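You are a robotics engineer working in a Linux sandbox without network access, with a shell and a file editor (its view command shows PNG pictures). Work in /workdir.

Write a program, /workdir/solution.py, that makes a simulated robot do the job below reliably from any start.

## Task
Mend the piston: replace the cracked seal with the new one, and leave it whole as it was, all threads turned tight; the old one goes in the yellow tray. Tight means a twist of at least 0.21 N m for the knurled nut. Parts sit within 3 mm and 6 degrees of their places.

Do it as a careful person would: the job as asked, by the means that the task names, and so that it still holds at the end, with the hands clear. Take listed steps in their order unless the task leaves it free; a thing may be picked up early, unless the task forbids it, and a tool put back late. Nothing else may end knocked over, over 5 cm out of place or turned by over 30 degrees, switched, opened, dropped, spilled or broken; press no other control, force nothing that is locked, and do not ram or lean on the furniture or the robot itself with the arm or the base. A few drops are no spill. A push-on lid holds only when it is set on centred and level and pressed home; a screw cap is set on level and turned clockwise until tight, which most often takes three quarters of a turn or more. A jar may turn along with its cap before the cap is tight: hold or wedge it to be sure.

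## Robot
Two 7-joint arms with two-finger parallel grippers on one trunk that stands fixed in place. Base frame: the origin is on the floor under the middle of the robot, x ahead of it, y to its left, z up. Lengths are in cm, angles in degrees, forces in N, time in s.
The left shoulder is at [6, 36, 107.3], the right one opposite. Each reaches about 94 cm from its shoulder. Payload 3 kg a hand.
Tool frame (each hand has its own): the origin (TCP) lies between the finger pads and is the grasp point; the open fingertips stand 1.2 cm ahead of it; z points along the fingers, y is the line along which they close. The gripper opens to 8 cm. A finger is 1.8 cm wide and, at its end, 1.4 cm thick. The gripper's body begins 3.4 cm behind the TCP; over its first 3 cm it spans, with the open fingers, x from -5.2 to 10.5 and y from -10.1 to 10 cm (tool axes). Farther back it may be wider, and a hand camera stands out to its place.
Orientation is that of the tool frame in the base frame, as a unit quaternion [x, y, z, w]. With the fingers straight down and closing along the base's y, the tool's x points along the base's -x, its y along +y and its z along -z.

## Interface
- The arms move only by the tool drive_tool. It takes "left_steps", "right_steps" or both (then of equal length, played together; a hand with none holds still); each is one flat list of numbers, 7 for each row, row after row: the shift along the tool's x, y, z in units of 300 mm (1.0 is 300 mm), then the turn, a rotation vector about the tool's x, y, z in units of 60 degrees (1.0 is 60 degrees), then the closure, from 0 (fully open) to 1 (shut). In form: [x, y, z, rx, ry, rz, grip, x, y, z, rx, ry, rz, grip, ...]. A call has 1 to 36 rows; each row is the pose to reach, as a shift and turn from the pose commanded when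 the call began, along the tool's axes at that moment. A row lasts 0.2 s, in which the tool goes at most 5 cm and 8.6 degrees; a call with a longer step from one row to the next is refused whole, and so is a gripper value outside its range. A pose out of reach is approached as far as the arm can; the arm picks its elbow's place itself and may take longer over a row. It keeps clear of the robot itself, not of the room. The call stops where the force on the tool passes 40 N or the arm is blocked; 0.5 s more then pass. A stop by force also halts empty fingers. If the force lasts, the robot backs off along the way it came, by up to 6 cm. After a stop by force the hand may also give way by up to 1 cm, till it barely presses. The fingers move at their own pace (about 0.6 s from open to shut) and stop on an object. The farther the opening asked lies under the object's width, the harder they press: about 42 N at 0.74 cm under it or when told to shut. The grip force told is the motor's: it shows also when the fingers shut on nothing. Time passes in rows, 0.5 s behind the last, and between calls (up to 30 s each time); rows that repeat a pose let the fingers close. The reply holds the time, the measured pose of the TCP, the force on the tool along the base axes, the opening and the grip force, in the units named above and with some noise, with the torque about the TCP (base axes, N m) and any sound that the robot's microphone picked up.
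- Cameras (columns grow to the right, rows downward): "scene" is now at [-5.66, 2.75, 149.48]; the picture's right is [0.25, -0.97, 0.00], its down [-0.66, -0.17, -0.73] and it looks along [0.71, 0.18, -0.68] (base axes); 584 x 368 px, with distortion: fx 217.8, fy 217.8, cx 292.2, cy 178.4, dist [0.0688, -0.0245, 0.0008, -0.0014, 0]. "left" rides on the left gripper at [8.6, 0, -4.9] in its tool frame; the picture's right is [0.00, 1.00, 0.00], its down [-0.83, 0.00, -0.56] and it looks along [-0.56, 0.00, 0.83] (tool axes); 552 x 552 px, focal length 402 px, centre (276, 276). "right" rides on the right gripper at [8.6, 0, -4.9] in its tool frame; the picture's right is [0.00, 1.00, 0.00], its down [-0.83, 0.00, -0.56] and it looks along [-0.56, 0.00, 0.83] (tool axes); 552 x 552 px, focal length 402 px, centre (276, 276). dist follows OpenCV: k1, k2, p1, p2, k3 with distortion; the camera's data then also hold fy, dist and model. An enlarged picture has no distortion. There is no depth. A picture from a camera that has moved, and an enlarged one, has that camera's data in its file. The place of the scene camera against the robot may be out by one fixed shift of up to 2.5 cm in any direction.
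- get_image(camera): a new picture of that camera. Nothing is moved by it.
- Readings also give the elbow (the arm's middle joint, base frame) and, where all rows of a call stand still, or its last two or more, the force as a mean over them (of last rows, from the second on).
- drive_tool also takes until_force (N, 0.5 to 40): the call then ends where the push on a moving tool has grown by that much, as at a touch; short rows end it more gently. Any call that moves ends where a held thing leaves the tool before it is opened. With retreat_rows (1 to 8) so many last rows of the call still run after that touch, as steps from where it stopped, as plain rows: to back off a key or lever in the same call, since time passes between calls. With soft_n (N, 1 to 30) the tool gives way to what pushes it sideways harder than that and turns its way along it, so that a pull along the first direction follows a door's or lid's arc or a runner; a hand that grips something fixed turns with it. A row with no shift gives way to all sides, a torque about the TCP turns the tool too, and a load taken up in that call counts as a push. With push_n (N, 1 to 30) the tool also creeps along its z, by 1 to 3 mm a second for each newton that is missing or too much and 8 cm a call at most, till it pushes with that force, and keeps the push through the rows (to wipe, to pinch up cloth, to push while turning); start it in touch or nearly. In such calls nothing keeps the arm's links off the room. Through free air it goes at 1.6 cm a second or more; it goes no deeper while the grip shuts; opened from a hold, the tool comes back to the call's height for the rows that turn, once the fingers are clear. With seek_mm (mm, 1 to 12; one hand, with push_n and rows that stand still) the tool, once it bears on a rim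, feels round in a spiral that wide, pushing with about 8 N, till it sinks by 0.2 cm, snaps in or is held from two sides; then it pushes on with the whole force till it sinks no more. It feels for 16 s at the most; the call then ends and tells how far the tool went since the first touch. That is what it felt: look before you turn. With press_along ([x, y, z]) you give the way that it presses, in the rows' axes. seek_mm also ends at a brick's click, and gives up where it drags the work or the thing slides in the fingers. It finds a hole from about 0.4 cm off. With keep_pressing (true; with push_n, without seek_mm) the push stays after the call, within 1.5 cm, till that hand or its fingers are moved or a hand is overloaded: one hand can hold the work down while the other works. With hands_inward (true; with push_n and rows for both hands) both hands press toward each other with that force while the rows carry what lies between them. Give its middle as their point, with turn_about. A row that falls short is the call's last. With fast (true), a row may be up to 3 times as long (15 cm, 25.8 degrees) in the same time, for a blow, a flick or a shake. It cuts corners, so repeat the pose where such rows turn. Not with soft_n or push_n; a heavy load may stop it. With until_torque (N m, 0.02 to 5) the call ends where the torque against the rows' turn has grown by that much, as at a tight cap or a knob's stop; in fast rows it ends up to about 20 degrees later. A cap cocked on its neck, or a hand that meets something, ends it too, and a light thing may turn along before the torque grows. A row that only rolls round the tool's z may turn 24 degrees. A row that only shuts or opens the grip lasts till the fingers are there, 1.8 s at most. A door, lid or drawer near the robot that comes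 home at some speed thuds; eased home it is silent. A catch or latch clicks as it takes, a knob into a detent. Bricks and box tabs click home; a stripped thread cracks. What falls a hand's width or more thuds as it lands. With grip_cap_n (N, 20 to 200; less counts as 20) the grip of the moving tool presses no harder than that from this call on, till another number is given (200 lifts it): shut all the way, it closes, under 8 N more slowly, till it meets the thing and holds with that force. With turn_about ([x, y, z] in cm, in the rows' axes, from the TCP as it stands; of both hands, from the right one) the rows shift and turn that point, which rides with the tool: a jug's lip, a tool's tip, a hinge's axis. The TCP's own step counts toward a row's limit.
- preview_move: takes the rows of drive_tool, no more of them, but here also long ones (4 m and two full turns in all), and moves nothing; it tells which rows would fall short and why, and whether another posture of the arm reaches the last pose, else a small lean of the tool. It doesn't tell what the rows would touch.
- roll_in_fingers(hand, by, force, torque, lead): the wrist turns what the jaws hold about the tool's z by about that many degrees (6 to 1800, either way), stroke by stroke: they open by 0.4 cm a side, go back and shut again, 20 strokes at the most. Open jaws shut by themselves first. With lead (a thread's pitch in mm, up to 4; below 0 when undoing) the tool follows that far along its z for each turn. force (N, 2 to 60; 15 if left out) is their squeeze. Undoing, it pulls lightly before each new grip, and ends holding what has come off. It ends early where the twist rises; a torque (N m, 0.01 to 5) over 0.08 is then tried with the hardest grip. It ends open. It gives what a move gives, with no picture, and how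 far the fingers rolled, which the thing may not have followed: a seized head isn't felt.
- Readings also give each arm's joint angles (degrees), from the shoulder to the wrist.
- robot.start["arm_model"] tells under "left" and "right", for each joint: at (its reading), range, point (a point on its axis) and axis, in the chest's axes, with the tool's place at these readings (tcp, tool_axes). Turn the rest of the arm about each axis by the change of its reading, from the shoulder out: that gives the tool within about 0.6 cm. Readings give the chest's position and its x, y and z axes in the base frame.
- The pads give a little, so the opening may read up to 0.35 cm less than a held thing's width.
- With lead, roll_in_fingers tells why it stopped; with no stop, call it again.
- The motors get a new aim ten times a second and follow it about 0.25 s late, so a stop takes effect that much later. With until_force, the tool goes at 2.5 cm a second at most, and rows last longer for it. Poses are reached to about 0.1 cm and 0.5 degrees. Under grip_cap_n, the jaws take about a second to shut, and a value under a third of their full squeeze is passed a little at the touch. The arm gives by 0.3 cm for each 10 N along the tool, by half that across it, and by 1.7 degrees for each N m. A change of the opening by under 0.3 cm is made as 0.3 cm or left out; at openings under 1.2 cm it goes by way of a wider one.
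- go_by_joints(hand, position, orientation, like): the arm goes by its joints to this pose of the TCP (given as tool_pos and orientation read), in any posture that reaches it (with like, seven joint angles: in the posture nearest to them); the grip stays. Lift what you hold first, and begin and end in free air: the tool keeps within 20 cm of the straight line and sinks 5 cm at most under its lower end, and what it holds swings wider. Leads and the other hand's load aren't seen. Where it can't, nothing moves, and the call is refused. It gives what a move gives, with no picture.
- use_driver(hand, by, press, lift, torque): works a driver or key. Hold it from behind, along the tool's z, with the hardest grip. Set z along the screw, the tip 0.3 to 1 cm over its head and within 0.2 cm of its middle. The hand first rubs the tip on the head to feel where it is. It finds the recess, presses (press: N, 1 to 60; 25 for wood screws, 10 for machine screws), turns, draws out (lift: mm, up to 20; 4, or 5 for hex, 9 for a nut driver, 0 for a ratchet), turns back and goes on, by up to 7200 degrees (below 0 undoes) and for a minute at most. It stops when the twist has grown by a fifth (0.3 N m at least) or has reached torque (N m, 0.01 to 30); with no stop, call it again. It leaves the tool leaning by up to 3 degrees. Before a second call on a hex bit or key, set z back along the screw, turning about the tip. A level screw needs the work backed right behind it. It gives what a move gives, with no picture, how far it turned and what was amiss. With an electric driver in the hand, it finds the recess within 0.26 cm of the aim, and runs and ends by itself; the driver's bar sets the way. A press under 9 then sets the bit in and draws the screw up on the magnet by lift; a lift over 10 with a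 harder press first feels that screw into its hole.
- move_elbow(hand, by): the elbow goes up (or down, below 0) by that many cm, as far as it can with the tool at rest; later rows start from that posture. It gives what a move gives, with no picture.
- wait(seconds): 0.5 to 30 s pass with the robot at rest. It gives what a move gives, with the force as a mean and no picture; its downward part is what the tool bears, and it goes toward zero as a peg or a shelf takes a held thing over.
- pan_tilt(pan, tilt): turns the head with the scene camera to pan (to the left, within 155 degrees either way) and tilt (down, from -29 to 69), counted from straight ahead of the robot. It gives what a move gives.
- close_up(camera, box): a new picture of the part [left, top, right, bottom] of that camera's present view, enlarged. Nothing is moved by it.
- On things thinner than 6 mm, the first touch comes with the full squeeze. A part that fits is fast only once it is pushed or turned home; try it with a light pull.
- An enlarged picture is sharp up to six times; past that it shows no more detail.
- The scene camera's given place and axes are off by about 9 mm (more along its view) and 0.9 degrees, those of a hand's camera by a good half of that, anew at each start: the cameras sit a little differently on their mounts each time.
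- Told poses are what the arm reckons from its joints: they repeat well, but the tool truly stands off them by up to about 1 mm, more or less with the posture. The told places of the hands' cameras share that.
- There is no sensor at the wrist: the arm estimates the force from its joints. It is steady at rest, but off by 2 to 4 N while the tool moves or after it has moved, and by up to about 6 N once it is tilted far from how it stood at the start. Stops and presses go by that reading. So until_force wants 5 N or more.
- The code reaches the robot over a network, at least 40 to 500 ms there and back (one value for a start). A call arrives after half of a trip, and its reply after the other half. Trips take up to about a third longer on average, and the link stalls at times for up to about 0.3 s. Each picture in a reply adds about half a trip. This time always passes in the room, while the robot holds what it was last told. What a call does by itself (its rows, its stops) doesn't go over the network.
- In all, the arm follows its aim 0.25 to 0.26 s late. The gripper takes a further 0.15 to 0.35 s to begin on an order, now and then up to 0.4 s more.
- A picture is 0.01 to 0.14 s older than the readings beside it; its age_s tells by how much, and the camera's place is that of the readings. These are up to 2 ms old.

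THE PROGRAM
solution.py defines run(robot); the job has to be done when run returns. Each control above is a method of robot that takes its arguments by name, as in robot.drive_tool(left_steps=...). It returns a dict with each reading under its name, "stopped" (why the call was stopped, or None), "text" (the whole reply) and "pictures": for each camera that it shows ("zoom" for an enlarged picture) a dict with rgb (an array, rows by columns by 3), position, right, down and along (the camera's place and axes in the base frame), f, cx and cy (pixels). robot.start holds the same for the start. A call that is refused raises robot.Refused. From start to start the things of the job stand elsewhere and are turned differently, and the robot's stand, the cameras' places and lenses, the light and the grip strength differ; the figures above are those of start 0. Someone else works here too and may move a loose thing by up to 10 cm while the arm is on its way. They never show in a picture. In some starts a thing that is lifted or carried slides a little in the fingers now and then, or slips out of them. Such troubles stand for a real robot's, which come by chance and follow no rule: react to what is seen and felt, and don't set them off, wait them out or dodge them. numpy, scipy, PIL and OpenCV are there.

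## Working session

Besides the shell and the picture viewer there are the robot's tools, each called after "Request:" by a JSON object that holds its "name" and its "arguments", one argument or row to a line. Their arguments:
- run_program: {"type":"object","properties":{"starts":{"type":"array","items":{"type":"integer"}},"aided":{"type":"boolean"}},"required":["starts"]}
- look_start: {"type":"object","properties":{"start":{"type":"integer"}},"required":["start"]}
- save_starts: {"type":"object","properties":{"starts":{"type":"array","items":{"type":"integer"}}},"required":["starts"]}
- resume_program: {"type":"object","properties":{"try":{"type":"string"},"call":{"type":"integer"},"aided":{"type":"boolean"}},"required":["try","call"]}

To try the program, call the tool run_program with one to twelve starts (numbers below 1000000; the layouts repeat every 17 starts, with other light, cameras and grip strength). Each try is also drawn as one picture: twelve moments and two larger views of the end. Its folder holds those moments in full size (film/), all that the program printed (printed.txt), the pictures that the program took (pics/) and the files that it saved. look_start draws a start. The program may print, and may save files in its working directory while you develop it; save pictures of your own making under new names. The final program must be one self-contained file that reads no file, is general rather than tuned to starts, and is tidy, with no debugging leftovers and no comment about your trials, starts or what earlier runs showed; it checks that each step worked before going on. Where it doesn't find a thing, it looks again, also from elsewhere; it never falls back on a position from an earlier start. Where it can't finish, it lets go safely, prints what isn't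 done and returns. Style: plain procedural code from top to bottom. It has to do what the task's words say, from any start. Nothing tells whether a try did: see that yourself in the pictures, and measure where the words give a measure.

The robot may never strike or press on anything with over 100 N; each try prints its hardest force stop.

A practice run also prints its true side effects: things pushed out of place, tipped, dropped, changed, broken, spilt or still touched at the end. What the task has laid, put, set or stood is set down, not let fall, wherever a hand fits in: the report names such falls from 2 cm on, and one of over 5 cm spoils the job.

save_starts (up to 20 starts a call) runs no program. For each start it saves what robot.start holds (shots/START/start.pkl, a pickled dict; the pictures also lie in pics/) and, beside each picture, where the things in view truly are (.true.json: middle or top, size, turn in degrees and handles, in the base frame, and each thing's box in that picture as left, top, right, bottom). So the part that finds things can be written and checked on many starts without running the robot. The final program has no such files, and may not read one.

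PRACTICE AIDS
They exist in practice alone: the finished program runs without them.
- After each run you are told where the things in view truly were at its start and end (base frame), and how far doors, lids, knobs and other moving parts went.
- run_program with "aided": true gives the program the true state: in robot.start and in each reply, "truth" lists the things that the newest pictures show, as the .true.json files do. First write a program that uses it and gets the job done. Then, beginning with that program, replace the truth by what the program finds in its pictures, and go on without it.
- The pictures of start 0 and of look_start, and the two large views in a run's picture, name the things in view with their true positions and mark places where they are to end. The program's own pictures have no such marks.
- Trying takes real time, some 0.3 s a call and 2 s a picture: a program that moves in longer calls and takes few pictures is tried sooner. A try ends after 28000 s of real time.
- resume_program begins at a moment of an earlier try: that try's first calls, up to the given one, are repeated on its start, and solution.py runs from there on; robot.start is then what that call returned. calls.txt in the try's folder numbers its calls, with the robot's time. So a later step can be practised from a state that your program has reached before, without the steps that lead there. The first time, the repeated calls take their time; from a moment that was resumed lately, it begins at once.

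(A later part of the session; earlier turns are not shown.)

```bash
cd /workdir; ls; ls dev; wc -l dev/main.py; sed -n 1,420p dev/main.py
```

```text
dev
pics
runs
shots
solution.py
start0
build.py
calall.py
data.py
lib0.py
lib1.py
log.sh
logm.py
main.py
mont.py
t1.py
t2.py
t20.py
t21.py
t22.py
t3.py
t4.py
t5.py
t6.py
t7.py
t8.py
trace.sh
vis.py
1181 dev/main.py
"""Replace the cracked seal of the piston that stands in the vise.

One arm takes off the nut and the crown disc, lays the old seal in the yellow tray and puts the
new seal, the disc and the nut back. All parts are round, so each is modelled as a few chamfered
rings, which are matched to the edges and colours in the pictures. Lengths are in cm.
"""
from types import SimpleNamespace

import cv2
import numpy as np
from scipy.optimize import least_squares
from scipy.spatial import cKDTree
from scipy.spatial.transform import Rotation

UP = np.array([0.0, 0.0, 1.0])

# A ring is (inner radius, outer radius, bottom, top, chamfer, colour), measured from its part's
# base. The piston's base is the shoulder that the seal sits on.
CORE = [(0, 2.0, -1.6, 0, 0.1, "brass"), (0, 1.35, 0, 1.0, 0.1, "brass"),
        (0, 0.4, 1.0, 3.4, 0.11, None)]
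VISE = [(0, 2.0, -6.5, -3.4, 0.1, "navy")]
SPIGOT_TOP, STUD_TOP, PISTON_TOP, PISTON_OVER_TABLE = 1.0, 3.4, 3.6, 7.6
PITCH = 0.125
TRAY_SIZE, TRAY_FLOOR, TRAY_RIM = np.array([12.0, 9.5]), 0.4, 2.2
USUAL_TABLE_HEIGHT = 74.0

# seat: height of the part's base on the piston; grasp: height of the TCP over that base;
# squeeze and opening: the jaws' width to hold it and to pass over it.
NUT = SimpleNamespace(
    name="nut", seat=2.0, grasp=1.55, width=2.9, squeeze=2.0, opening=4.4, soft=False,
    rings=[(0.43, 0.9, 0, 0.4, 0, None), (0.43, 1.46, 0.4, 1.6, 0.08, "steel")])
DISC = SimpleNamespace(
    name="crown disc", seat=1.0, grasp=1.4, width=4.0, squeeze=3.2, opening=5.4, soft=False,
    rings=[(0.43, 2.0, 0, 1.0, 0.1, "brass")])
OLD_SEAL = SimpleNamespace(
    name="old seal", seat=0.0, grasp=1.35, width=4.3, squeeze=3.55, opening=5.6, soft=True,
    rings=[(1.4, 2.15, 0, 1.0, 0.12, "black")])
NEW_SEAL = SimpleNamespace(
    name="new seal", seat=0.0, grasp=1.35, width=4.3, squeeze=3.55, opening=5.6, soft=True,
    rings=[(1.4, 2.15, 0, 1.0, 0.12, "red")])

# Boxes (lowest corner, highest corner) in the tool frame: gripper body, camera, wrist.
HAND_BOXES = [((-5.2, -10.2, -14), (4, 10.2, -3.4)), ((0, -2.6, -14), (10.6, 2.6, -3.4)),
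              ((-7, -7, -30), (7, 7, -12))]
FINGERTIP = 1.2
FINGER_ROW = 370  # the fingers and what they hold fill the hand's picture below this row
HOVER = PISTON_TOP + 3.0  # TCP height over the piston's base at which a held part clears the stud
SWING = 100  # the wrist works this many degrees to either side of the arm's own heading
ARM_REACH = 70.0  # from the shoulder to the wrist
TIGHT = 0.34  # N m; the nut needs 0.21, and the arm's torque reading is rough


class Unfinished(Exception):
    """A step that could not be done."""
import builtins, pickle  #DBG
def dbg(job, *a):  #DBG
    np.set_printoptions(precision=2, suppress=True, linewidth=200)  #DBG
    builtins.print("%6.1f" % job.reply.get("clock", 0), *[round(float(x), 3) if isinstance(x, (float, np.floating)) else x for x in a], file=open("out.txt", "a"))  #DBG
def dbg_truth(job, reply):  #DBG
    for t in reply.get("truth") or []:  #DBG
        if t["name"] in ("knurled nut", "brass crown disc", "cracked seal", "new seal", "tray"):  #DBG
            job.__dict__.setdefault("T", {})[t["name"][:3]] = (t.get("centre") or t.get("top"), t.get("yaw"), t.get("tilt"))  #DBG
def dbg_news(job):  #DBG
    T, S = job.__dict__.setdefault("T", {}), job.__dict__.setdefault("S", {})  #DBG
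    new = {k: v for k, v in T.items() if S.get(k) != v}; S.update(T)  #DBG
    return new or ""  #DBG
def dbg_draw(job, view, rings, base, lean, tag):  #DBG
    im = view.rgb[:, :, ::-1].copy(); pts, _ = outline(rings, (view.eye - base) @ lean)  #DBG
    for u, v in project(view, pts @ lean.T + base) - 0.5: cv2.circle(im, (int(np.clip(u, -99, 999) * 16), int(np.clip(v, -99, 999) * 16)), 14, (0, 255, 0), -1, cv2.LINE_AA, 4)  #DBG
    job.n = getattr(job, "n", 0) + 1; cv2.putText(im, "%d %s" % (job.n, tag), (4, 22), 0, 0.7, (0, 255, 255), 2); cv2.imwrite("fit%03d.jpg" % job.n, im)  #DBG
    return job.n  #DBG


# ---------------------------------------------------------------- pictures

def unit(vector):
    return vector / np.linalg.norm(vector, axis=-1, keepdims=True)


def heading_to(vector):
    return np.degrees(np.arctan2(vector[1], vector[0]))


def along(heading):
    return np.array([np.cos(np.radians(heading)), np.sin(np.radians(heading)), 0.0])


def level_distance(points, place):
    return np.linalg.norm((points - place)[..., :2], axis=-1)


def white_of(rgb):
    """The colour of the plainest bright surface in a picture, which is the table."""
    pixels = rgb.reshape(-1, 3)[::7].astype(np.float32) + 1
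    pixels = pixels[pixels.mean(1) >= np.median(pixels.mean(1))]
    tint = 1 - pixels.min(1) / pixels.max(1)
    return np.median(pixels[tint <= np.median(tint)], axis=0)


def make_view(picture, white=None, mount=np.zeros(6)):
    """A picture with its camera; mount is the camera's shift and turn from its told pose."""
    u, _, vt = np.linalg.svd(np.array([picture["right"], picture["down"], picture["along"]]))
    axes = u @ vt
    return SimpleNamespace(
        rgb=picture["rgb"], white=white_of(picture["rgb"]) if white is None else white,
        eye=np.array(picture["position"]) + mount[:3] @ axes,
        axes=Rotation.from_rotvec(mount[3:]).as_matrix().T @ axes,
        focal=picture["f"], centre=np.array([picture["cx"], picture["cy"]]), cache={})


def project(view, points):
    local = (points - view.eye) @ view.axes.T
    return view.centre + view.focal * local[..., :2] / np.maximum(local[..., 2:], 0.1)


def sample(image, pixels):
    """The image's values at pixel positions of any shape; zero outside it."""
    flat = (pixels - 0.5).astype(np.float32).reshape(-1, 2)
    table = np.vstack([flat, np.zeros((-len(flat) % 1024, 2), np.float32)]).reshape(-1, 1024, 2)
    values = cv2.remap(image, table, None, cv2.INTER_LINEAR).reshape((-1,) + image.shape[2:])
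    return values[:len(flat)].reshape(pixels.shape[:-1] + image.shape[2:])


def colour_map(view, colour):
    """How far each pixel has the named colour, from 0 to 1."""
    if colour not in view.cache:
        balanced = (cv2.GaussianBlur(view.rgb, (0, 0), 0.7) / view.white).astype(np.float32)
        hue, sat, val = cv2.split(cv2.cvtColor(balanced, cv2.COLOR_RGB2HSV))
        hue = (hue + 60) % 360 - 60
        terms = {
            "brass": [(hue, 17, 24), (hue, 43, 40), (sat, 0.2, 0.35), (val, 0.15, 0.3)],
            "yellow": [(hue, 29, 34), (hue, 64, 58), (sat, 0.22, 0.36), (val, 0.08, 0.16)],
            "red": [(hue, -20, -10), (hue, 20, 14), (sat, 0.2, 0.35), (val, 0.1, 0.2)],
            "navy": [(hue, 180, 200), (hue, 260, 240), (sat, 0.08, 0.2), (val, 0.7, 0.5)],
            "black": [(val, 0.5, 0.33), (sat, 0.7, 0.5)],
            "steel": [(sat, 0.5, 0.3), (val, 0.2, 0.35)],
            "table": [(sat, 0.45, 0.35), (val, 0.15, 0.25)],
        }[colour]
        view.cache[colour] = np.prod(
            [np.clip((x - no) / (yes - no), 0, 1) for x, no, yes in terms], axis=0)
    return view.cache[colour]


def smoothed(view, blur):
    return cv2.GaussianBlur(np.sqrt(view.rgb.astype(np.float32) / 255), (0, 0), blur)


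def edge_map(view, blur):
    """Each pixel's edge as a vector of twice its angle, whose length levels off with contrast."""
    if blur not in view.cache:
        image = smoothed(view, blur)
        gx, gy = (cv2.Sobel(image, -1, *order, scale=blur / 8) for order in ((1, 0), (0, 1)))
        edges = np.dstack([(gx * gx - gy * gy).sum(2), 2 * (gx * gy).sum(2)])
        contrast = np.sqrt(np.linalg.norm(edges, axis=2, keepdims=True)) + 1e-6
        view.cache[blur] = edges / (contrast * (contrast + 0.02))
    return view.cache[blur]


# ---------------------------------------------------------------- matching round parts

def piston_rings(parts):
    return CORE + [(inner, outer, bottom + part.seat, top + part.seat, chamfer, colour)
                   for part in parts for inner, outer, bottom, top, chamfer, colour in part.rings]


def circle(radius, height, count):
    angles = np.linspace(0, 2 * np.pi, count, endpoint=False)
    return np.c_[radius * np.cos(angles), radius * np.sin(angles), np.full(count, height)]


def visible(rings, points, eye):
    """Which points on the rings the rings themselves do not hide."""
    path = points[:, None] + unit(eye - points)[:, None] * np.geomspace(0.05, 6, 50)[:, None]
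    radius, height = np.hypot(path[..., 0], path[..., 1]), path[..., 2]
    hidden = np.zeros(len(points), bool)
    for inner, outer, bottom, top, chamfer, _ in rings:
        across = np.minimum(outer - radius, radius - inner) if inner else outer - radius
        deep = np.minimum(height - bottom, top - height)
        hidden |= ((across > 0.012) & (deep > -0.012) & (across + deep > chamfer + 0.012)).any(1)
    return ~hidden


def outline(rings, eye):
    """Points on the edges of the rings that show from eye, and the edges' directions there."""
    points, tangents = [], []
    for inner, outer, bottom, top, chamfer, _ in rings:
        corners = [(outer, bottom + chamfer), (outer, top - chamfer), (outer - chamfer, top)]
        if inner:
            corners += [(inner + chamfer, top), (inner, top - chamfer), (inner, bottom + chamfer)]
        for radius, height in corners:
            points.append(circle(radius, height, int(20 + 22 * radius)))
            tangents.append(np.cross(UP, points[-1]) / radius)
        heights = np.arange(bottom + chamfer + 0.1, top - chamfer, 0.2)[:, None]
        graze = np.degrees(np.arccos(min(1, outer / np.hypot(eye[0], eye[1]))))
        for side in (-graze, graze):
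            points.append(outer * along(heading_to(eye) + side) + heights * UP)
            tangents.append(np.tile(UP, (len(heights), 1)))
    points, tangents = np.vstack(points), np.vstack(tangents)
    shown = visible(rings, points, eye)
    return points[shown], tangents[shown]


def faces(rings, eye):
    """For each colour of the rings, points on their faces that show from eye."""
    found = {}
    for inner, outer, bottom, top, _, colour in rings:
        points = np.vstack([circle(outer, (bottom + top) / 2, 24),
                            circle((inner + outer) / 2, top, 18)])
        found.setdefault(colour, []).extend(points[visible(rings, points, eye)])
    return {colour: np.array(points) for colour, points in found.items() if colour and points}


def edge_normals(view, points, tangents):
    pixels = project(view, points)
    ahead = unit(project(view, points + 0.01 * tangents) - pixels)
    return pixels, np.c_[-ahead[:, 1], ahead[:, 0]]


def colour_match(view, rings, places):
    eye = view.eye - places.mean(0)
    return np.min([sample(colour_map(view, colour), project(view, places[:, None] + points)).mean(1)
                   for colour, points in faces(rings, eye).items()], axis=0)


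def match(view, rings, places, step):
    """How well the picture shows the rings at each of some places that lie step apart."""
    middle = places.mean(0)
    score = colour_match(view, rings, places)
    likely = score > 0.3
    if likely.any():
        points, tangents = outline(rings, view.eye - middle)
        nx, ny = edge_normals(view, points + middle, tangents)[1].T
        blur = round(max(0.8, 0.6 * step * view.focal / np.linalg.norm(middle - view.eye)), 1)
        edges = sample(edge_map(view, blur), project(view, places[likely, None] + points))
        score[likely] *= (edges * np.c_[nx * nx - ny * ny, 2 * nx * ny]).sum(2).mean(1)
    return score * likely


def lattice(half_sizes, steps):
    ticks = [np.arange(-round(half / step), round(half / step) + 1) * step
             for half, step in zip(half_sizes, steps)]
    return np.stack(np.meshgrid(*ticks, indexing="ij"), -1)


def search_level(views, rings, middle, span, avoid=()):
    """The place at the height of middle where all the views show the rings best, and its score."""
    tile = lattice((4, 4, 0), (0.25, 0.25, 1)).reshape(-1, 3)
    best, best_score = middle, 0.0
    for centre in middle + lattice((span - 4, span - 4, 0), (8, 8, 1)).reshape(-1, 3):
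        pixel = project(views[0], centre)
        margin = 6 * views[0].focal / np.linalg.norm(centre - views[0].eye)
        if (pixel < -margin).any() or (pixel - margin > views[0].rgb.shape[1::-1]).any():
            continue
        score = np.min([match(view, rings, centre + tile, 0.25) for view in views], axis=0)
        for place in avoid:
            score[level_distance(centre + tile, place) < 2] = 0
        if score.max() > best_score:
            best, best_score = centre + tile[score.argmax()], score.max()
    return best, best_score


def search_around(view, rings, guess, span):
    """The place within span of the guess, in any direction, where the view shows the rings best."""
    for half, step in ((span, 0.12), (0.16, 0.04)):
        ray = unit(guess - view.eye)
        side = unit(np.cross(ray, view.axes[1]))
        stretch = np.linalg.norm(guess - view.eye) / 2.5
        offsets = lattice((half, half, max(half, 2 * step * stretch)), (step, step, step * stretch))
        places = guess + offsets.reshape(-1, 3) @ np.array([side, np.cross(ray, side), ray])
        score = match(view, rings, places, step)
        if score.max() > 0:
            guess = places[score.argmax()]
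    return guess


def nearest_edges(view, points, tangents, reach):
    """The picture's edges near the points: their pixels, normals and weights, and pixels per cm."""
    pixels, normals = edge_normals(view, points, tangents)
    scale = view.focal / np.linalg.norm(points.mean(0) - view.eye)
    blur = max(0.7, 0.012 * scale)
    across = np.arange(-np.ceil(2 * reach * scale) - 3, np.ceil(2 * reach * scale) + 4) / 2
    lengthwise = np.linspace(-0.04, 0.04, 5)[:, None] * scale
    grid = (pixels[:, None, None] + across[:, None, None] * normals[:, None, None]
            + lengthwise * (normals[:, ::-1] * [1, -1])[:, None, None])
    profile = sample(smoothed(view, blur), grid).mean(2)
    slope = np.linalg.norm(profile[:, 2:] - profile[:, :-2], axis=2)
    before, here, after, across = slope[:, :-2], slope[:, 1:-1], slope[:, 2:], across[2:-2]
    peaks = here * (here >= before) * (here > after) * np.exp(-(across / (reach * scale)) ** 2)
    pick = np.arange(len(points)), peaks.argmax(1)
    bend = np.minimum(before[pick] - 2 * here[pick] + after[pick], -1e-9)
    offset = across[pick[1]] + 0.25 * (before[pick] - after[pick]) / bend
    usable = ((peaks[pick] > 0) & (grid.min((1, 2)) > 1).all(1)
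              & (grid.max((1, 2)) < np.array(view.rgb.shape[1::-1]) - 1).all(1))
    weights = usable * here[pick] / (here[pick] + 0.02 / blur)
    return pixels + np.where(usable, offset, 0)[:, None] * normals, normals, weights, scale


def fit(view, rings, guess, span, may_lean=False):
    """Fit the rings to the picture. Gives their base, their lean and how well they agree with it."""
    pose = np.r_[search_around(view, rings, guess, span), 0, 0]

    def lean(pose):
        return Rotation.from_rotvec([pose[3], pose[4], 0]).as_matrix()

    def misses(pose):
        return ((project(view, points @ lean(pose).T + pose[:3]) - edges) * normals).sum(1) / scale

    for reach in (0.1, 0.07, 0.05, 0.04) if may_lean else (0.07, 0.04):
        turn = lean(pose)
        points, tangents = outline(rings, (view.eye - pose[:3]) @ turn)
        edges, normals, weights, scale = nearest_edges(
            view, points @ turn.T + pose[:3], tangents @ turn.T, reach)
        pose = least_squares(
            lambda pose: np.r_[misses(pose) * weights, pose[3:] * (0.05 if may_lean else 50)],
            pose, loss="soft_l1" if reach > 0.08 else "cauchy", f_scale=0.008).x
    agreement = (weights * (np.abs(misses(pose)) < 0.03)).mean()
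    return SimpleNamespace(
        base=pose[:3], lean=lean(pose), degrees=np.degrees(np.hypot(*pose[3:])),
        quality=agreement * min(1, colour_match(view, rings, pose[None, :3])[0] / 0.6))


# ---------------------------------------------------------------- tray and obstacles

def find_tray(job, views, middle):
    """The tray's floor, heading and score, from the yellow rectangle in some views."""
    ground = lattice((32, 32, 0), (0.25, 0.25, 1))[:, :, 0] + at_height(middle, job.table + TRAY_FLOOR)
    votes, count = 0, 0
    for view in views:
        pixels = project(view, np.array([ground, ground + (TRAY_RIM - TRAY_FLOOR) * UP]))
        shown = sample(np.ones_like(colour_map(view, "yellow"))[:FINGER_ROW], pixels).min(0)
        votes += shown * (sample(colour_map(view, "yellow"), pixels).min(0) - 0.5)
        count += shown
    patch = lattice((10, 10), (0.25, 0.25))
    best = SimpleNamespace(score=-1.0)
    for heading in range(0, 180, 5):
        axes = np.array([along(heading)[:2], along(heading + 90)[:2]])
        beyond = (np.abs(patch @ axes.T) - TRAY_SIZE / 2).max(2)
        inside, border = (beyond < 0) * np.where(beyond > -2, 1, 0.3), (beyond >= 0) & (beyond < 1.8)
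        score = cv2.filter2D(votes / np.maximum(count, 1), -1,
                             inside / inside.sum() - border / border.sum(),
                             borderType=cv2.BORDER_CONSTANT)
        if score.max() > best.score:
            best = SimpleNamespace(floor=ground.reshape(-1, 3)[score.argmax()], heading=heading,
                                   score=score.max())
    return best


def over_tray(tray, points):
    """How far the points lie outside the tray's outline; below zero within it."""
    axes = np.array([along(tray.heading), along(tray.heading + 90)])
    return (np.abs((points - tray.floor) @ axes.T) - TRAY_SIZE / 2).max(-1)


def stereo_points(views, table):
    """Points on whatever stands on the table, by sweeping a level plane through the views."""
    def lens(view):
        cx, cy = view.centre - 0.5
        return np.array([[view.focal, 0, cx], [0, view.focal, cy], [0, 0, 1]]) @ view.axes

    def local_mean(image):
        return cv2.blur(image, (9, 9))

    first = views[0]
    images = [smoothed(view, 0.8)[:, :, 1:].mean(2) for view in views]
    seen = images[0][:FINGER_ROW]
    mean = local_mean(seen)
    spread = local_mean(seen * seen) - mean * mean
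    drops = 1 / np.linspace(1 / (first.eye[2] - table + 2), 1 / (first.eye[2] - table - 18), 70)
    likeness = np.ones((len(drops),) + seen.shape, np.float32)
    for layer, drop in zip(likeness, drops):
        for view, image in zip(views[1:], images[1:]):
            plane = np.eye(3) - np.outer(first.eye - view.eye, UP) / drop
            other = cv2.warpPerspective(image, lens(view) @ plane @ np.linalg.inv(lens(first)),
                                        seen.shape[::-1], flags=cv2.INTER_LINEAR | cv2.WARP_INVERSE_MAP)
            other_mean = local_mean(other)
            both = (spread + local_mean(other * other) - other_mean * other_mean) / 2
            np.minimum(layer, (local_mean(seen * other) - mean * other_mean) / (both + 1e-5), out=layer)
    index, best = likeness.argmax(0), likeness.max(0)
    far = np.abs(np.arange(len(drops))[:, None, None] - index) > 5
    sure = (best > 0.78) & (best > np.where(far, likeness, -1).max(0) + 0.1) & (spread > 1.5e-4)
    _, labels, stats, _ = cv2.connectedComponentsWithStats(sure.astype(np.uint8))
    rows, columns = np.nonzero(sure & (stats[labels, cv2.CC_STAT_AREA] >= 30))
    rays = np.c_[columns, rows, np.ones(len(rows))] @ np.linalg.inv(lens(first)).T
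    points = first.eye - rays * (drops[index[rows, columns]] / rays[:, 2])[:, None]
    cells, counts = np.unique(np.round(points / 0.7), axis=0, return_counts=True)
    points = 0.7 * cells[counts >= 6]
    return points[points[:, 2] > table + 0.9]


def clearance(points, tcp, axes, opening):
    """The least gap between the points and the hand while it comes straight down to a pose."""
    fingers = ((-0.9, -opening / 2 - 1.8, -3.4), (0.9, opening / 2 + 1.8, FINGERTIP))
    points = points[level_distance(points, tcp) < 22]
    if len(points) < 3:
        return 10.0
    local = (points - tcp - np.array([0, 2, 4.5, 8, 12])[:, None, None] * UP) @ axes
    gaps = np.full(len(points), 10.0)
    for low, high in HAND_BOXES + [fingers]:
        outside = np.maximum(np.array(low) - local, local - np.array(high))
        gap = np.linalg.norm(np.maximum(outside, 0), axis=2) + np.minimum(outside.max(2), 0)
        gaps = np.minimum(gaps, gap.min(0))
    return np.partition(gaps, 2)[2]


def plan_approach(job, tcp, opening, points, tilts=(0, 9, 17, -12, -24, -36)):
    """The tool axes that reach tcp with the most room around the hand, and that room."""
    present = swing_of(job, job.axes) if job.held else 0
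    best, best_room, best_score = None, -np.inf, -np.inf
    for tilt in tilts:
        for swing in np.sign(job.shoulder[1]) * np.arange(-180, SWING + 1, 10):
            axes = tool_axes(heading_to(tcp - job.shoulder) + swing, tilt)
            wrist = tcp - 21 * axes[:, 2] - job.shoulder
            reach = np.linalg.norm(wrist - 8.8 * unit(wrist - axes[:, 2] * (wrist @ axes[:, 2])))
            strain = (0.003 * abs(swing - present) + 0.02 * max(0, abs(swing) - SWING)
                      + 0.04 * abs(tilt) + 0.4 * max(0, reach - ARM_REACH + 2))
            if reach > ARM_REACH or 2.0 - strain < best_score:
                continue
            room = clearance(points, tcp, axes, opening)
            score = min(room, 2.0) + 3 * min(room - 0.4, 0) - strain
            if score > best_score:
```

```bash
cd /workdir; sed -n 420,820p dev/main.py
```

```text
            if score > best_score:
                best, best_room, best_score = axes, room, score
    return best, best_room


# ---------------------------------------------------------------- moving and looking

def tool_axes(heading, tilt=0.0):
    """Fingers down with the camera looking toward heading; tilt points them that way, too."""
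    turn = Rotation.from_euler("ZY", [heading, -tilt], degrees=True)
    return turn.as_matrix() @ np.diag([-1.0, 1.0, -1.0])


def swing_of(job, axes):
    """The hand's heading against the arm's, counted within the wrist's range."""
    lowest = -180 - 45 * np.sign(job.shoulder[1])
    return (heading_to(-axes[:, 0]) - job.heading - lowest) % 360 + lowest


def read(job, reply):
    job.reply = reply
    job.tcp = np.array(reply[job.hand + "_tool_pos"], float)
    job.axes = Rotation.from_quat(reply[job.hand + "_orientation"]).as_matrix()
    dbg_truth(job, reply)  #DBG
    txt = [l.split("; the comm")[0][:200] for l in reply["text"].split("\n") if l and not l.startswith(("left_", "right_", "chest", "head", "clock", "truth", "stops so far", "hardest")) and "joints allow" not in l]  #DBG
    np.set_printoptions(precision=2, suppress=True, linewidth=200); builtins.print("%6.1f" % reply["clock"], job.hand[0], job.tcp, "sw %.0f" % swing_of(job, job.axes), "el", reply[job.hand + "_elbow"], reply[job.hand + "_joint angles"], "F", reply[job.hand + "_ft_force"], "T", reply[job.hand + "_wrist_torque"], "w", reply[job.hand + "_gripper_width"], reply[job.hand + "_finger_force"], (reply["stopped"] or "")[:60], file=open("trace.txt", "a"))  #DBG
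    if txt or getattr(job, "loud", 0): dbg(job, "    @", job.tcp, "F", reply[job.hand + "_ft_force"], "Tz", reply[job.hand + "_wrist_torque"][2], "w", reply[job.hand + "_gripper_width"], reply[job.hand + "_finger_force"], txt, dbg_news(job))  #DBG
    return reply["stopped"]


def drive(job, rows, **options):
    """Play rows of (shift, turn) in the tool's axes. Gives the reason if the call was stopped."""
    steps = [float(value) for shift, turn in rows
             for value in (*np.divide(shift, 30), *np.divide(turn, 60), 1 - job.opening / 8)]
    return read(job, job.robot.drive_tool(**{job.hand + "_steps": steps}, **options))


def set_jaws(job, opening):
    job.opening = opening
    drive(job, [(np.zeros(3), np.zeros(3))])


def roll(job, clockwise, step=23.5, **options):
    count = int(np.ceil(abs(clockwise) / step))
    return drive(job, [(np.zeros(3), UP * clockwise * (row + 1) / count) for row in range(count)],
                 **options)


def move(job, tcp, axes=None, step=4.0, **options):
    """Go straight to a pose. Gives the reason if the move was stopped."""
    start, start_axes = job.tcp, job.axes
    axes = start_axes if axes is None else axes
    swing = Rotation.from_rotvec(UP * (swing_of(job, axes) - swing_of(job, start_axes)) / 2, True)
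    rest = (swing.inv() * swing.inv() * Rotation.from_matrix(axes @ start_axes.T)).as_rotvec()
    angle = np.degrees(2 * swing.magnitude() + np.linalg.norm(rest))
    count = int(max(1, np.ceil(np.linalg.norm(tcp - start) / step), np.ceil(angle / 7.5)))
    shares = list(np.arange(1, count + 1) / count) + [1.0]
    for first in range(0, len(shares), 22):
        rows = []
        for share in shares[first:first + 22]:
            turn = (Rotation.from_rotvec(2 * share * swing.as_rotvec())
                    * Rotation.from_rotvec(share * rest)).as_matrix()
            rows.append(((start + share * (tcp - start) - job.tcp) @ job.axes,
                         Rotation.from_matrix(job.axes.T @ turn @ start_axes).as_rotvec(True)))
        stopped = drive(job, rows, **options)
        if stopped:
            return stopped
    return None


def travel(job, tcp, axes=None, step=4.0):
    """A move through free air. Only a part that shifts in the jaws may interrupt it."""
    for _ in range(4):
        stopped = move(job, tcp, axes, step)
        if not stopped:
            return
        if "left the tool" not in stopped:
            break
    raise Unfinished("the arm was stopped on its way: " + stopped)


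def settle(job, tcp, axes, tolerance=0.06):
    """Go to a pose nearby and take up what error is left."""
    for _ in range(3):
        travel(job, tcp, axes, step=1.5)
        if level_distance(job.tcp, tcp) < tolerance:
            return


def square_arm(job):
    """Go above the piston and bring the elbow, which drifts sideways, back over the arm's line."""
    tcp, axes = job.piston + 14 * UP, tool_axes(job.heading)
    travel(job, tcp, axes)
    _, lift, swivel, bend, _, pitch, _ = job.reply[job.hand + "_joint angles"]
    if abs(swivel) > 8:
        turn = job.heading * job.robot.start["arm_model"][job.hand]["axis"][0][2]
        read(job, job.robot.go_by_joints(
            hand=job.hand, position=tcp.tolist(), like=[float(turn), lift, 0, bend, 0, pitch, 0],
            orientation=Rotation.from_matrix(axes).as_quat().tolist()))
        dbg(job, "squared", swivel, job.reply[job.hand + "_joint angles"], job.tcp - tcp)  #DBG


def at_height(place, height):
    return np.array([place[0], place[1], height])


def rise(job):
    """Go straight up until the hand and what it holds are clear of the piston."""
    height = job.piston[2] + HOVER
    if job.tcp[2] < height - 0.5:
        travel(job, at_height(job.tcp, height), step=2.0)


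def hover(job, place, axes):
    """Go above a place. The hand does its wide turns above the piston, where there is room."""
    rise(job)
    height = job.piston[2] + HOVER
    if abs(swing_of(job, axes) - swing_of(job, job.axes)) > 20:
        if level_distance(job.tcp, job.piston) > 2:
            travel(job, at_height(job.piston, height), step=3.0)
        travel(job, at_height(job.piston, height), axes)
    travel(job, at_height(place, height), axes, step=3.0)


def lower(job, tcp, axes, beyond=0.0):
    """Go down to tcp, or to a touch up to beyond below it. Gives the height left over tcp."""
    for goal, step, force in ((0.7, 0.5, 9), (-beyond, 0.15, 6)):
        for _ in range(4):
            height = job.tcp[2]
            if height < tcp[2] + goal + 0.05:
                break
            if not move(job, tcp + goal * UP, axes, step, until_force=force):
                break
            if (job.tcp[2] > height - 0.15 or job.tcp[2] < tcp[2] + 0.15
                    or (job.held and not holds(job, job.held))):
                return job.tcp[2] - tcp[2]
    return job.tcp[2] - tcp[2]


def picture(job):
    reply = job.robot.get_image(camera=job.hand)
    dbg_truth(job, reply)  #DBG
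    return make_view(reply["pictures"][job.hand], job.white, job.mount)


def close_up(job, place, radius):
    """An enlarged picture from the hand's camera of what lies within radius of a place."""
    frame = job.frame
    camera = SimpleNamespace(eye=job.tcp + job.axes @ frame.eye, axes=frame.axes @ job.axes.T,
                             focal=frame.focal, centre=frame.centre)
    depth = max(5.0, (place - camera.eye) @ camera.axes[2])
    size = min(frame.rgb.shape[:2])
    side = int(np.clip(2.2 * radius * frame.focal / depth, size / 6, size))
    left, top = np.clip(project(camera, place) - side / 2, 0, size - side).astype(int).tolist()
    reply = job.robot.close_up(camera=job.hand, box=[left, top, left + side, top + side])
    dbg_truth(job, reply)  #DBG
    return make_view(reply["pictures"]["zoom"], job.white, job.mount)


def measure(job, part, guess, span):
    """Where the hand's camera sees a part that is within span of the guess; None if it does not."""
    view = close_up(job, guess + 0.6 * UP, part.width / 2 + span + 0.6)
    found = fit(view, part.rings, guess, span, may_lean=True)
    n = dbg_draw(job, view, part.rings, found.base, found.lean, "%s %.2f" % (part.name, found.quality))  #DBG
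    dbg(job, "  fit", n, part.name, found.base, "off", found.base - guess, "lean", found.degrees, "q", found.quality, dbg_news(job))  #DBG
    return found if found.quality > 0.33 else None


def holds(job, part):
    for _ in range(2):
        width = job.reply[job.hand + "_gripper_width"]
        force = job.reply[job.hand + "_finger_force"]
        if force > 1.2 and (part.soft or abs(width - part.width) < 0.4):
            return True
        read(job, job.robot.wait(seconds=0.7))
    dbg(job, "NOT HELD", part.name, width, force)  #DBG
    return False


# ---------------------------------------------------------------- finding the work

def use_arm(job, hand):
    job.hand = hand
    job.shoulder = np.add(job.reply["chest position"],
                          job.robot.start["arm_model"][hand]["point"][0])
    read(job, job.reply)


def draw_back(job, hand):
    use_arm(job, hand)
    travel(job, job.shoulder * [1, 0.83, 1] + [30, 0, 9], tool_axes(-10 * np.sign(job.shoulder[1])))


def navy_patches(view):
    """The middles of the dark blue patches in a view, the lowest first."""
    _, _, stats, middles = cv2.connectedComponentsWithStats(
        (colour_map(view, "navy") > 0.4).astype(np.uint8))
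    areas = stats[:, cv2.CC_STAT_AREA]
    return sorted(middles[(areas >= 8) & (areas < 1500)], key=lambda middle: -middle[1])


def spot_piston(job):
    """Rough places of the piston from the head's camera, which looks around until it shows."""
    rings = VISE + piston_rings([OLD_SEAL, DISC, NUT])
    middle = np.array([60.0, 0.0, USUAL_TABLE_HEIGHT + PISTON_OVER_TABLE])
    pan, tilt = job.reply["head pan, tilt"]
    for attempt, turn in enumerate((0, 0, 35, -35)):
        if attempt == 1:
            draw_back(job, "left")
            draw_back(job, "right")
        if turn:
            job.robot.pan_tilt(pan=pan + turn, tilt=tilt)
        view = make_view(job.robot.get_image(camera="scene")["pictures"]["scene"])
        size = np.array(view.rgb.shape[1::-1])
        for patch in navy_patches(view)[:12]:
            corner = np.clip(patch - [0, 6] - size / 12, 0, size - size // 6).astype(int)
            reply = job.robot.close_up(camera="scene", box=np.r_[corner, corner + size // 6].tolist())
            zoom = make_view(reply["pictures"]["zoom"])
            place, score = search_level([zoom], rings, middle, 68)
            dbg(job, "scene", patch, place, score)  #DBG
            if score > 0.2:
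                yield place


def sight_piston(job):
    """Bring the nearer hand before the piston and find it with that hand's camera."""
    rings = piston_rings([OLD_SEAL, DISC, NUT])
    for place in spot_piston(job):
        near, far = ("left", "right") if place[1] > 0 else ("right", "left")
        draw_back(job, far)
        use_arm(job, near)
        job.heading = heading_to(place - job.shoulder)
        travel(job, place + 23 * UP - 12 * along(job.heading), tool_axes(job.heading))
        job.white = None
        job.frame = view = picture(job)
        job.white = view.white
        place, score = search_level([view], rings, place, 12)
        view.eye, view.axes = (view.eye - job.tcp) @ job.axes, view.axes @ job.axes
        found = fit(close_up(job, place + UP, 5), rings, place, 1.5)
        dbg(job, "sight", place, score, found.base, found.quality, job.white)  #DBG
        if found.quality > 0.35:
            job.piston = found.base
            job.heading = heading_to(job.piston - job.shoulder)
            return
    raise Unfinished("the piston was not found")


def solve_mount(job, sightings, height=None):
    """The piston's place and the camera's mount that make all the sightings agree."""
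    def errors(x):
        rows = [x[3:6] / 0.6, x[6:] / 0.01]
        for view, base in sightings:
            seen = Rotation.from_rotvec(x[6:]).apply(view.axes @ (base - view.eye))
            miss = view.eye + (seen + x[3:6]) @ view.axes - x[:3]
            ray, distance = unit(base - view.eye), np.linalg.norm(seen)
            deep = ray * (ray @ miss)
            rows.append((miss - deep) / (0.02 + 0.001 * distance)
                        + deep / (0.02 + 0.0004 * distance ** 2))
        if height is not None:
            rows.append([(x[2] - height) / 0.04])
        return np.concatenate(rows)

    result = least_squares(errors, np.r_[job.piston, np.zeros(6)], loss="soft_l1", f_scale=2.0)
    job.piston, job.mount = result.x[:3], result.x[3:]
    job.table = job.piston[2] - PISTON_OVER_TABLE
    dbg(job, "mount", job.piston, job.mount[:3], np.degrees(job.mount[3:]), result.fun[6:].std(), dbg_news(job))  #DBG


def calibrate(job):
    """Look at the piston from several sides and touch its top, to learn how the camera sits."""
    rings = piston_rings([OLD_SEAL, DISC, NUT])
    sightings = []
    square_arm(job)
    for back, left, height, swing, tilt in ((10, 9, 20, 0, 0), (10, -9, 20, 0, 0), (5, 0, 8, 0, 18),
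                                            (0, 0, 7, 45, 0), (0, 0, 7, 90, 0), (2, 0, 12, 0, 0),
                                            (0, 0, 7, -90, 0), (0, 0, 7, -45, 0), (0, 0, 7, 0, 0)):
        offset = height * UP - back * along(job.heading) + left * along(job.heading + 90)
        travel(job, job.piston + offset, tool_axes(job.heading + swing, tilt))
        view = close_up(job, job.piston + 1.5 * UP, 4.4)
        found = fit(view, rings, job.piston, 1.8)
        n = dbg_draw(job, view, rings, found.base, found.lean, "cal %.2f" % found.quality)  #DBG
        dbg(job, "  cal", n, found.base, found.quality)  #DBG
        if found.quality > 0.35:
            sightings.append((view, found.base))
    if len(sightings) < 6:
        raise Unfinished("the piston could not be measured")
    solve_mount(job, sightings)
    axes, contact = tool_axes(job.heading), job.piston + (PISTON_TOP + FINGERTIP) * UP
    set_jaws(job, 1.6)
    for _ in range(3):
        travel(job, contact + 0.8 * UP, axes)
        miss = lower(job, contact - 0.7 * UP, axes) - 0.7
        dbg(job, "touch", job.tcp, miss)  #DBG
        if abs(miss) < 0.6:
            solve_mount(job, sightings, job.piston[2] + miss)
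            rise(job)
            return
    raise Unfinished("the piston's top was not felt where it was seen")


def survey(job, middle, turn=0):
    """Photograph the table around middle in sets of three views, and map what stands on it."""
    rise(job)
    heading = heading_to(middle) + turn
    station = at_height(middle, job.table + 30) - 21 * along(heading)
    travel(job, at_height(job.tcp, job.table + 20) - 4 * along(heading))
    job.views = []
    for side in (24, -24):
        views = []
        for offset in (np.zeros(3), 5 * along(heading + side + 90), 4 * along(heading + side) + 3 * UP):
            travel(job, station + offset, tool_axes(heading + side, 14))
            views.append(picture(job))
        job.views.append(views)
    square_arm(job)
    points = np.vstack([stereo_points(views, job.table) for views in job.views])
    tall = points[(points[:, 2] > job.table + 3) & (level_distance(points, job.piston) > 5)]
    pairs = cKDTree(tall).query_pairs(9, output_type="ndarray")
    between = 1.2 * np.unique(np.round(tall[pairs[::7]].mean(1) / 1.2), axis=0)
    column = [circle(2.1, height, 16) + job.piston for height in np.arange(-7, PISTON_TOP, 0.8)]
    job.points = np.vstack([points, between, *column])
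    dbg(job, "survey", middle, len(points), len(between), dbg_news(job))  #DBG
    job.ns = getattr(job, "ns", 0) + 1; pickle.dump(dict(points=job.points, views=[[{k: v for k, v in vars(w).items() if k != "cache"} for w in vs] for vs in job.views], piston=job.piston, shoulder=job.shoulder, table=job.table), open("survey%d.pkl" % job.ns, "wb"))  #DBG


def searches(job, middle):
    """The views of the last survey, then those of new surveys from here and from elsewhere."""
    if job.views:
        yield job.views
    left = along(heading_to(job.piston) + 90)
    for centre, turn in ((middle, 0), (job.piston + 10 * left, -30), (job.piston - 10 * left, 30)):
        survey(job, centre, turn)
        yield job.views


def find_part(job, part):
    """Where a part lies on the table: where it was last left, or else where a survey shows it."""
    if part.name in job.left_at:
        return job.left_at.pop(part.name)
    middle = at_height(job.piston, job.table)
    avoid = [job.piston, *job.left_at.values(), *job.mistaken]
    for sets in searches(job, job.piston):
        place, score = max((search_level(views[:2], part.rings, middle, 36, avoid) for views in sets),
                           key=lambda result: result[1])
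        dbg(job, "find", part.name, place, score, dbg_news(job))  #DBG
        if score > 0.35:
            return place
    raise Unfinished("the %s was not found" % part.name)


def locate_tray(job):
    for sets in searches(job, job.piston):
        tray = find_tray(job, sets[0] + sets[1], job.piston)
        dbg(job, "tray", tray.floor, tray.heading, tray.score, dbg_news(job))  #DBG
        if tray.score > 0.55:
            return tray
    raise Unfinished("the yellow tray was not found")


def bare_radius(view, spot):
    """How far around a spot a view shows nothing but table. Soft shadows do not count."""
    if "bare" not in view.cache:
        edges = np.linalg.norm(edge_map(view, 1.5), axis=2)
        view.cache["bare"] = colour_map(view, "table") * (edges < 0.6)
    radii = np.arange(0.2, 6.5, 0.15)
    rings = spot + radii[:, None, None] * circle(1, 0, 80)
    bare = (sample(view.cache["bare"], project(view, rings)) > 0.5).mean(1) > 0.96
    return radii[np.argmin(np.r_[bare[:-1], False])]


def free_spot(job, part):
    """A bare spot near the piston where the hand has room, and the tool axes to use there."""
    for sets in searches(job, job.piston):
        spots = [at_height(job.piston, job.table) - radius * along(heading_to(job.piston) + turn)
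                 for radius in (10.5, 12.5, 14.5, 17) for turn in range(-100, 101, 10)]
        radii = [min(max(bare_radius(view, spot) for views in sets for view in views),
                     np.partition(level_distance(job.points, spot), 2)[2]) for spot in spots]
        for index in np.argsort(0.2 * level_distance(np.array(spots), job.piston) - radii)[:20]:
            if radii[index] > part.width / 2 + 2.2:
                tcp = spots[index] + part.grasp * UP
                axes, room = plan_approach(job, tcp, part.opening, job.points, tilts=[0])
                dbg(job, "spot", spots[index], radii[index], room, None if axes is None else swing_of(job, axes))  #DBG
                if room > 1.0:
                    return spots[index], axes
    raise Unfinished("there is no free spot for the %s" % part.name)


# ---------------------------------------------------------------- handling parts

def pick_up(job, part):
    """Find a part on the table, take it and lift it clear. Gives whether it is held."""
    place = find_part(job, part)
    grasp = part.grasp * UP
    others = job.points[(level_distance(job.points, place) > part.width / 2 + 0.9)
                        | (job.points[:, 2] > place[2] + 2.6)]
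    axes, room = plan_approach(job, place + grasp, part.opening, others)
    dbg(job, "pick", part.name, place, "room", room, None if axes is None else (round(swing_of(job, axes)), round(np.degrees(np.arccos(min(1, -axes[2, 2]))))))  #DBG
    if room > -0.6:
        job.opening = part.opening
        hover(job, place, axes)
        found = measure(job, part, place, 1.5)
        job.mistaken = [] if found else job.mistaken + [place]
```

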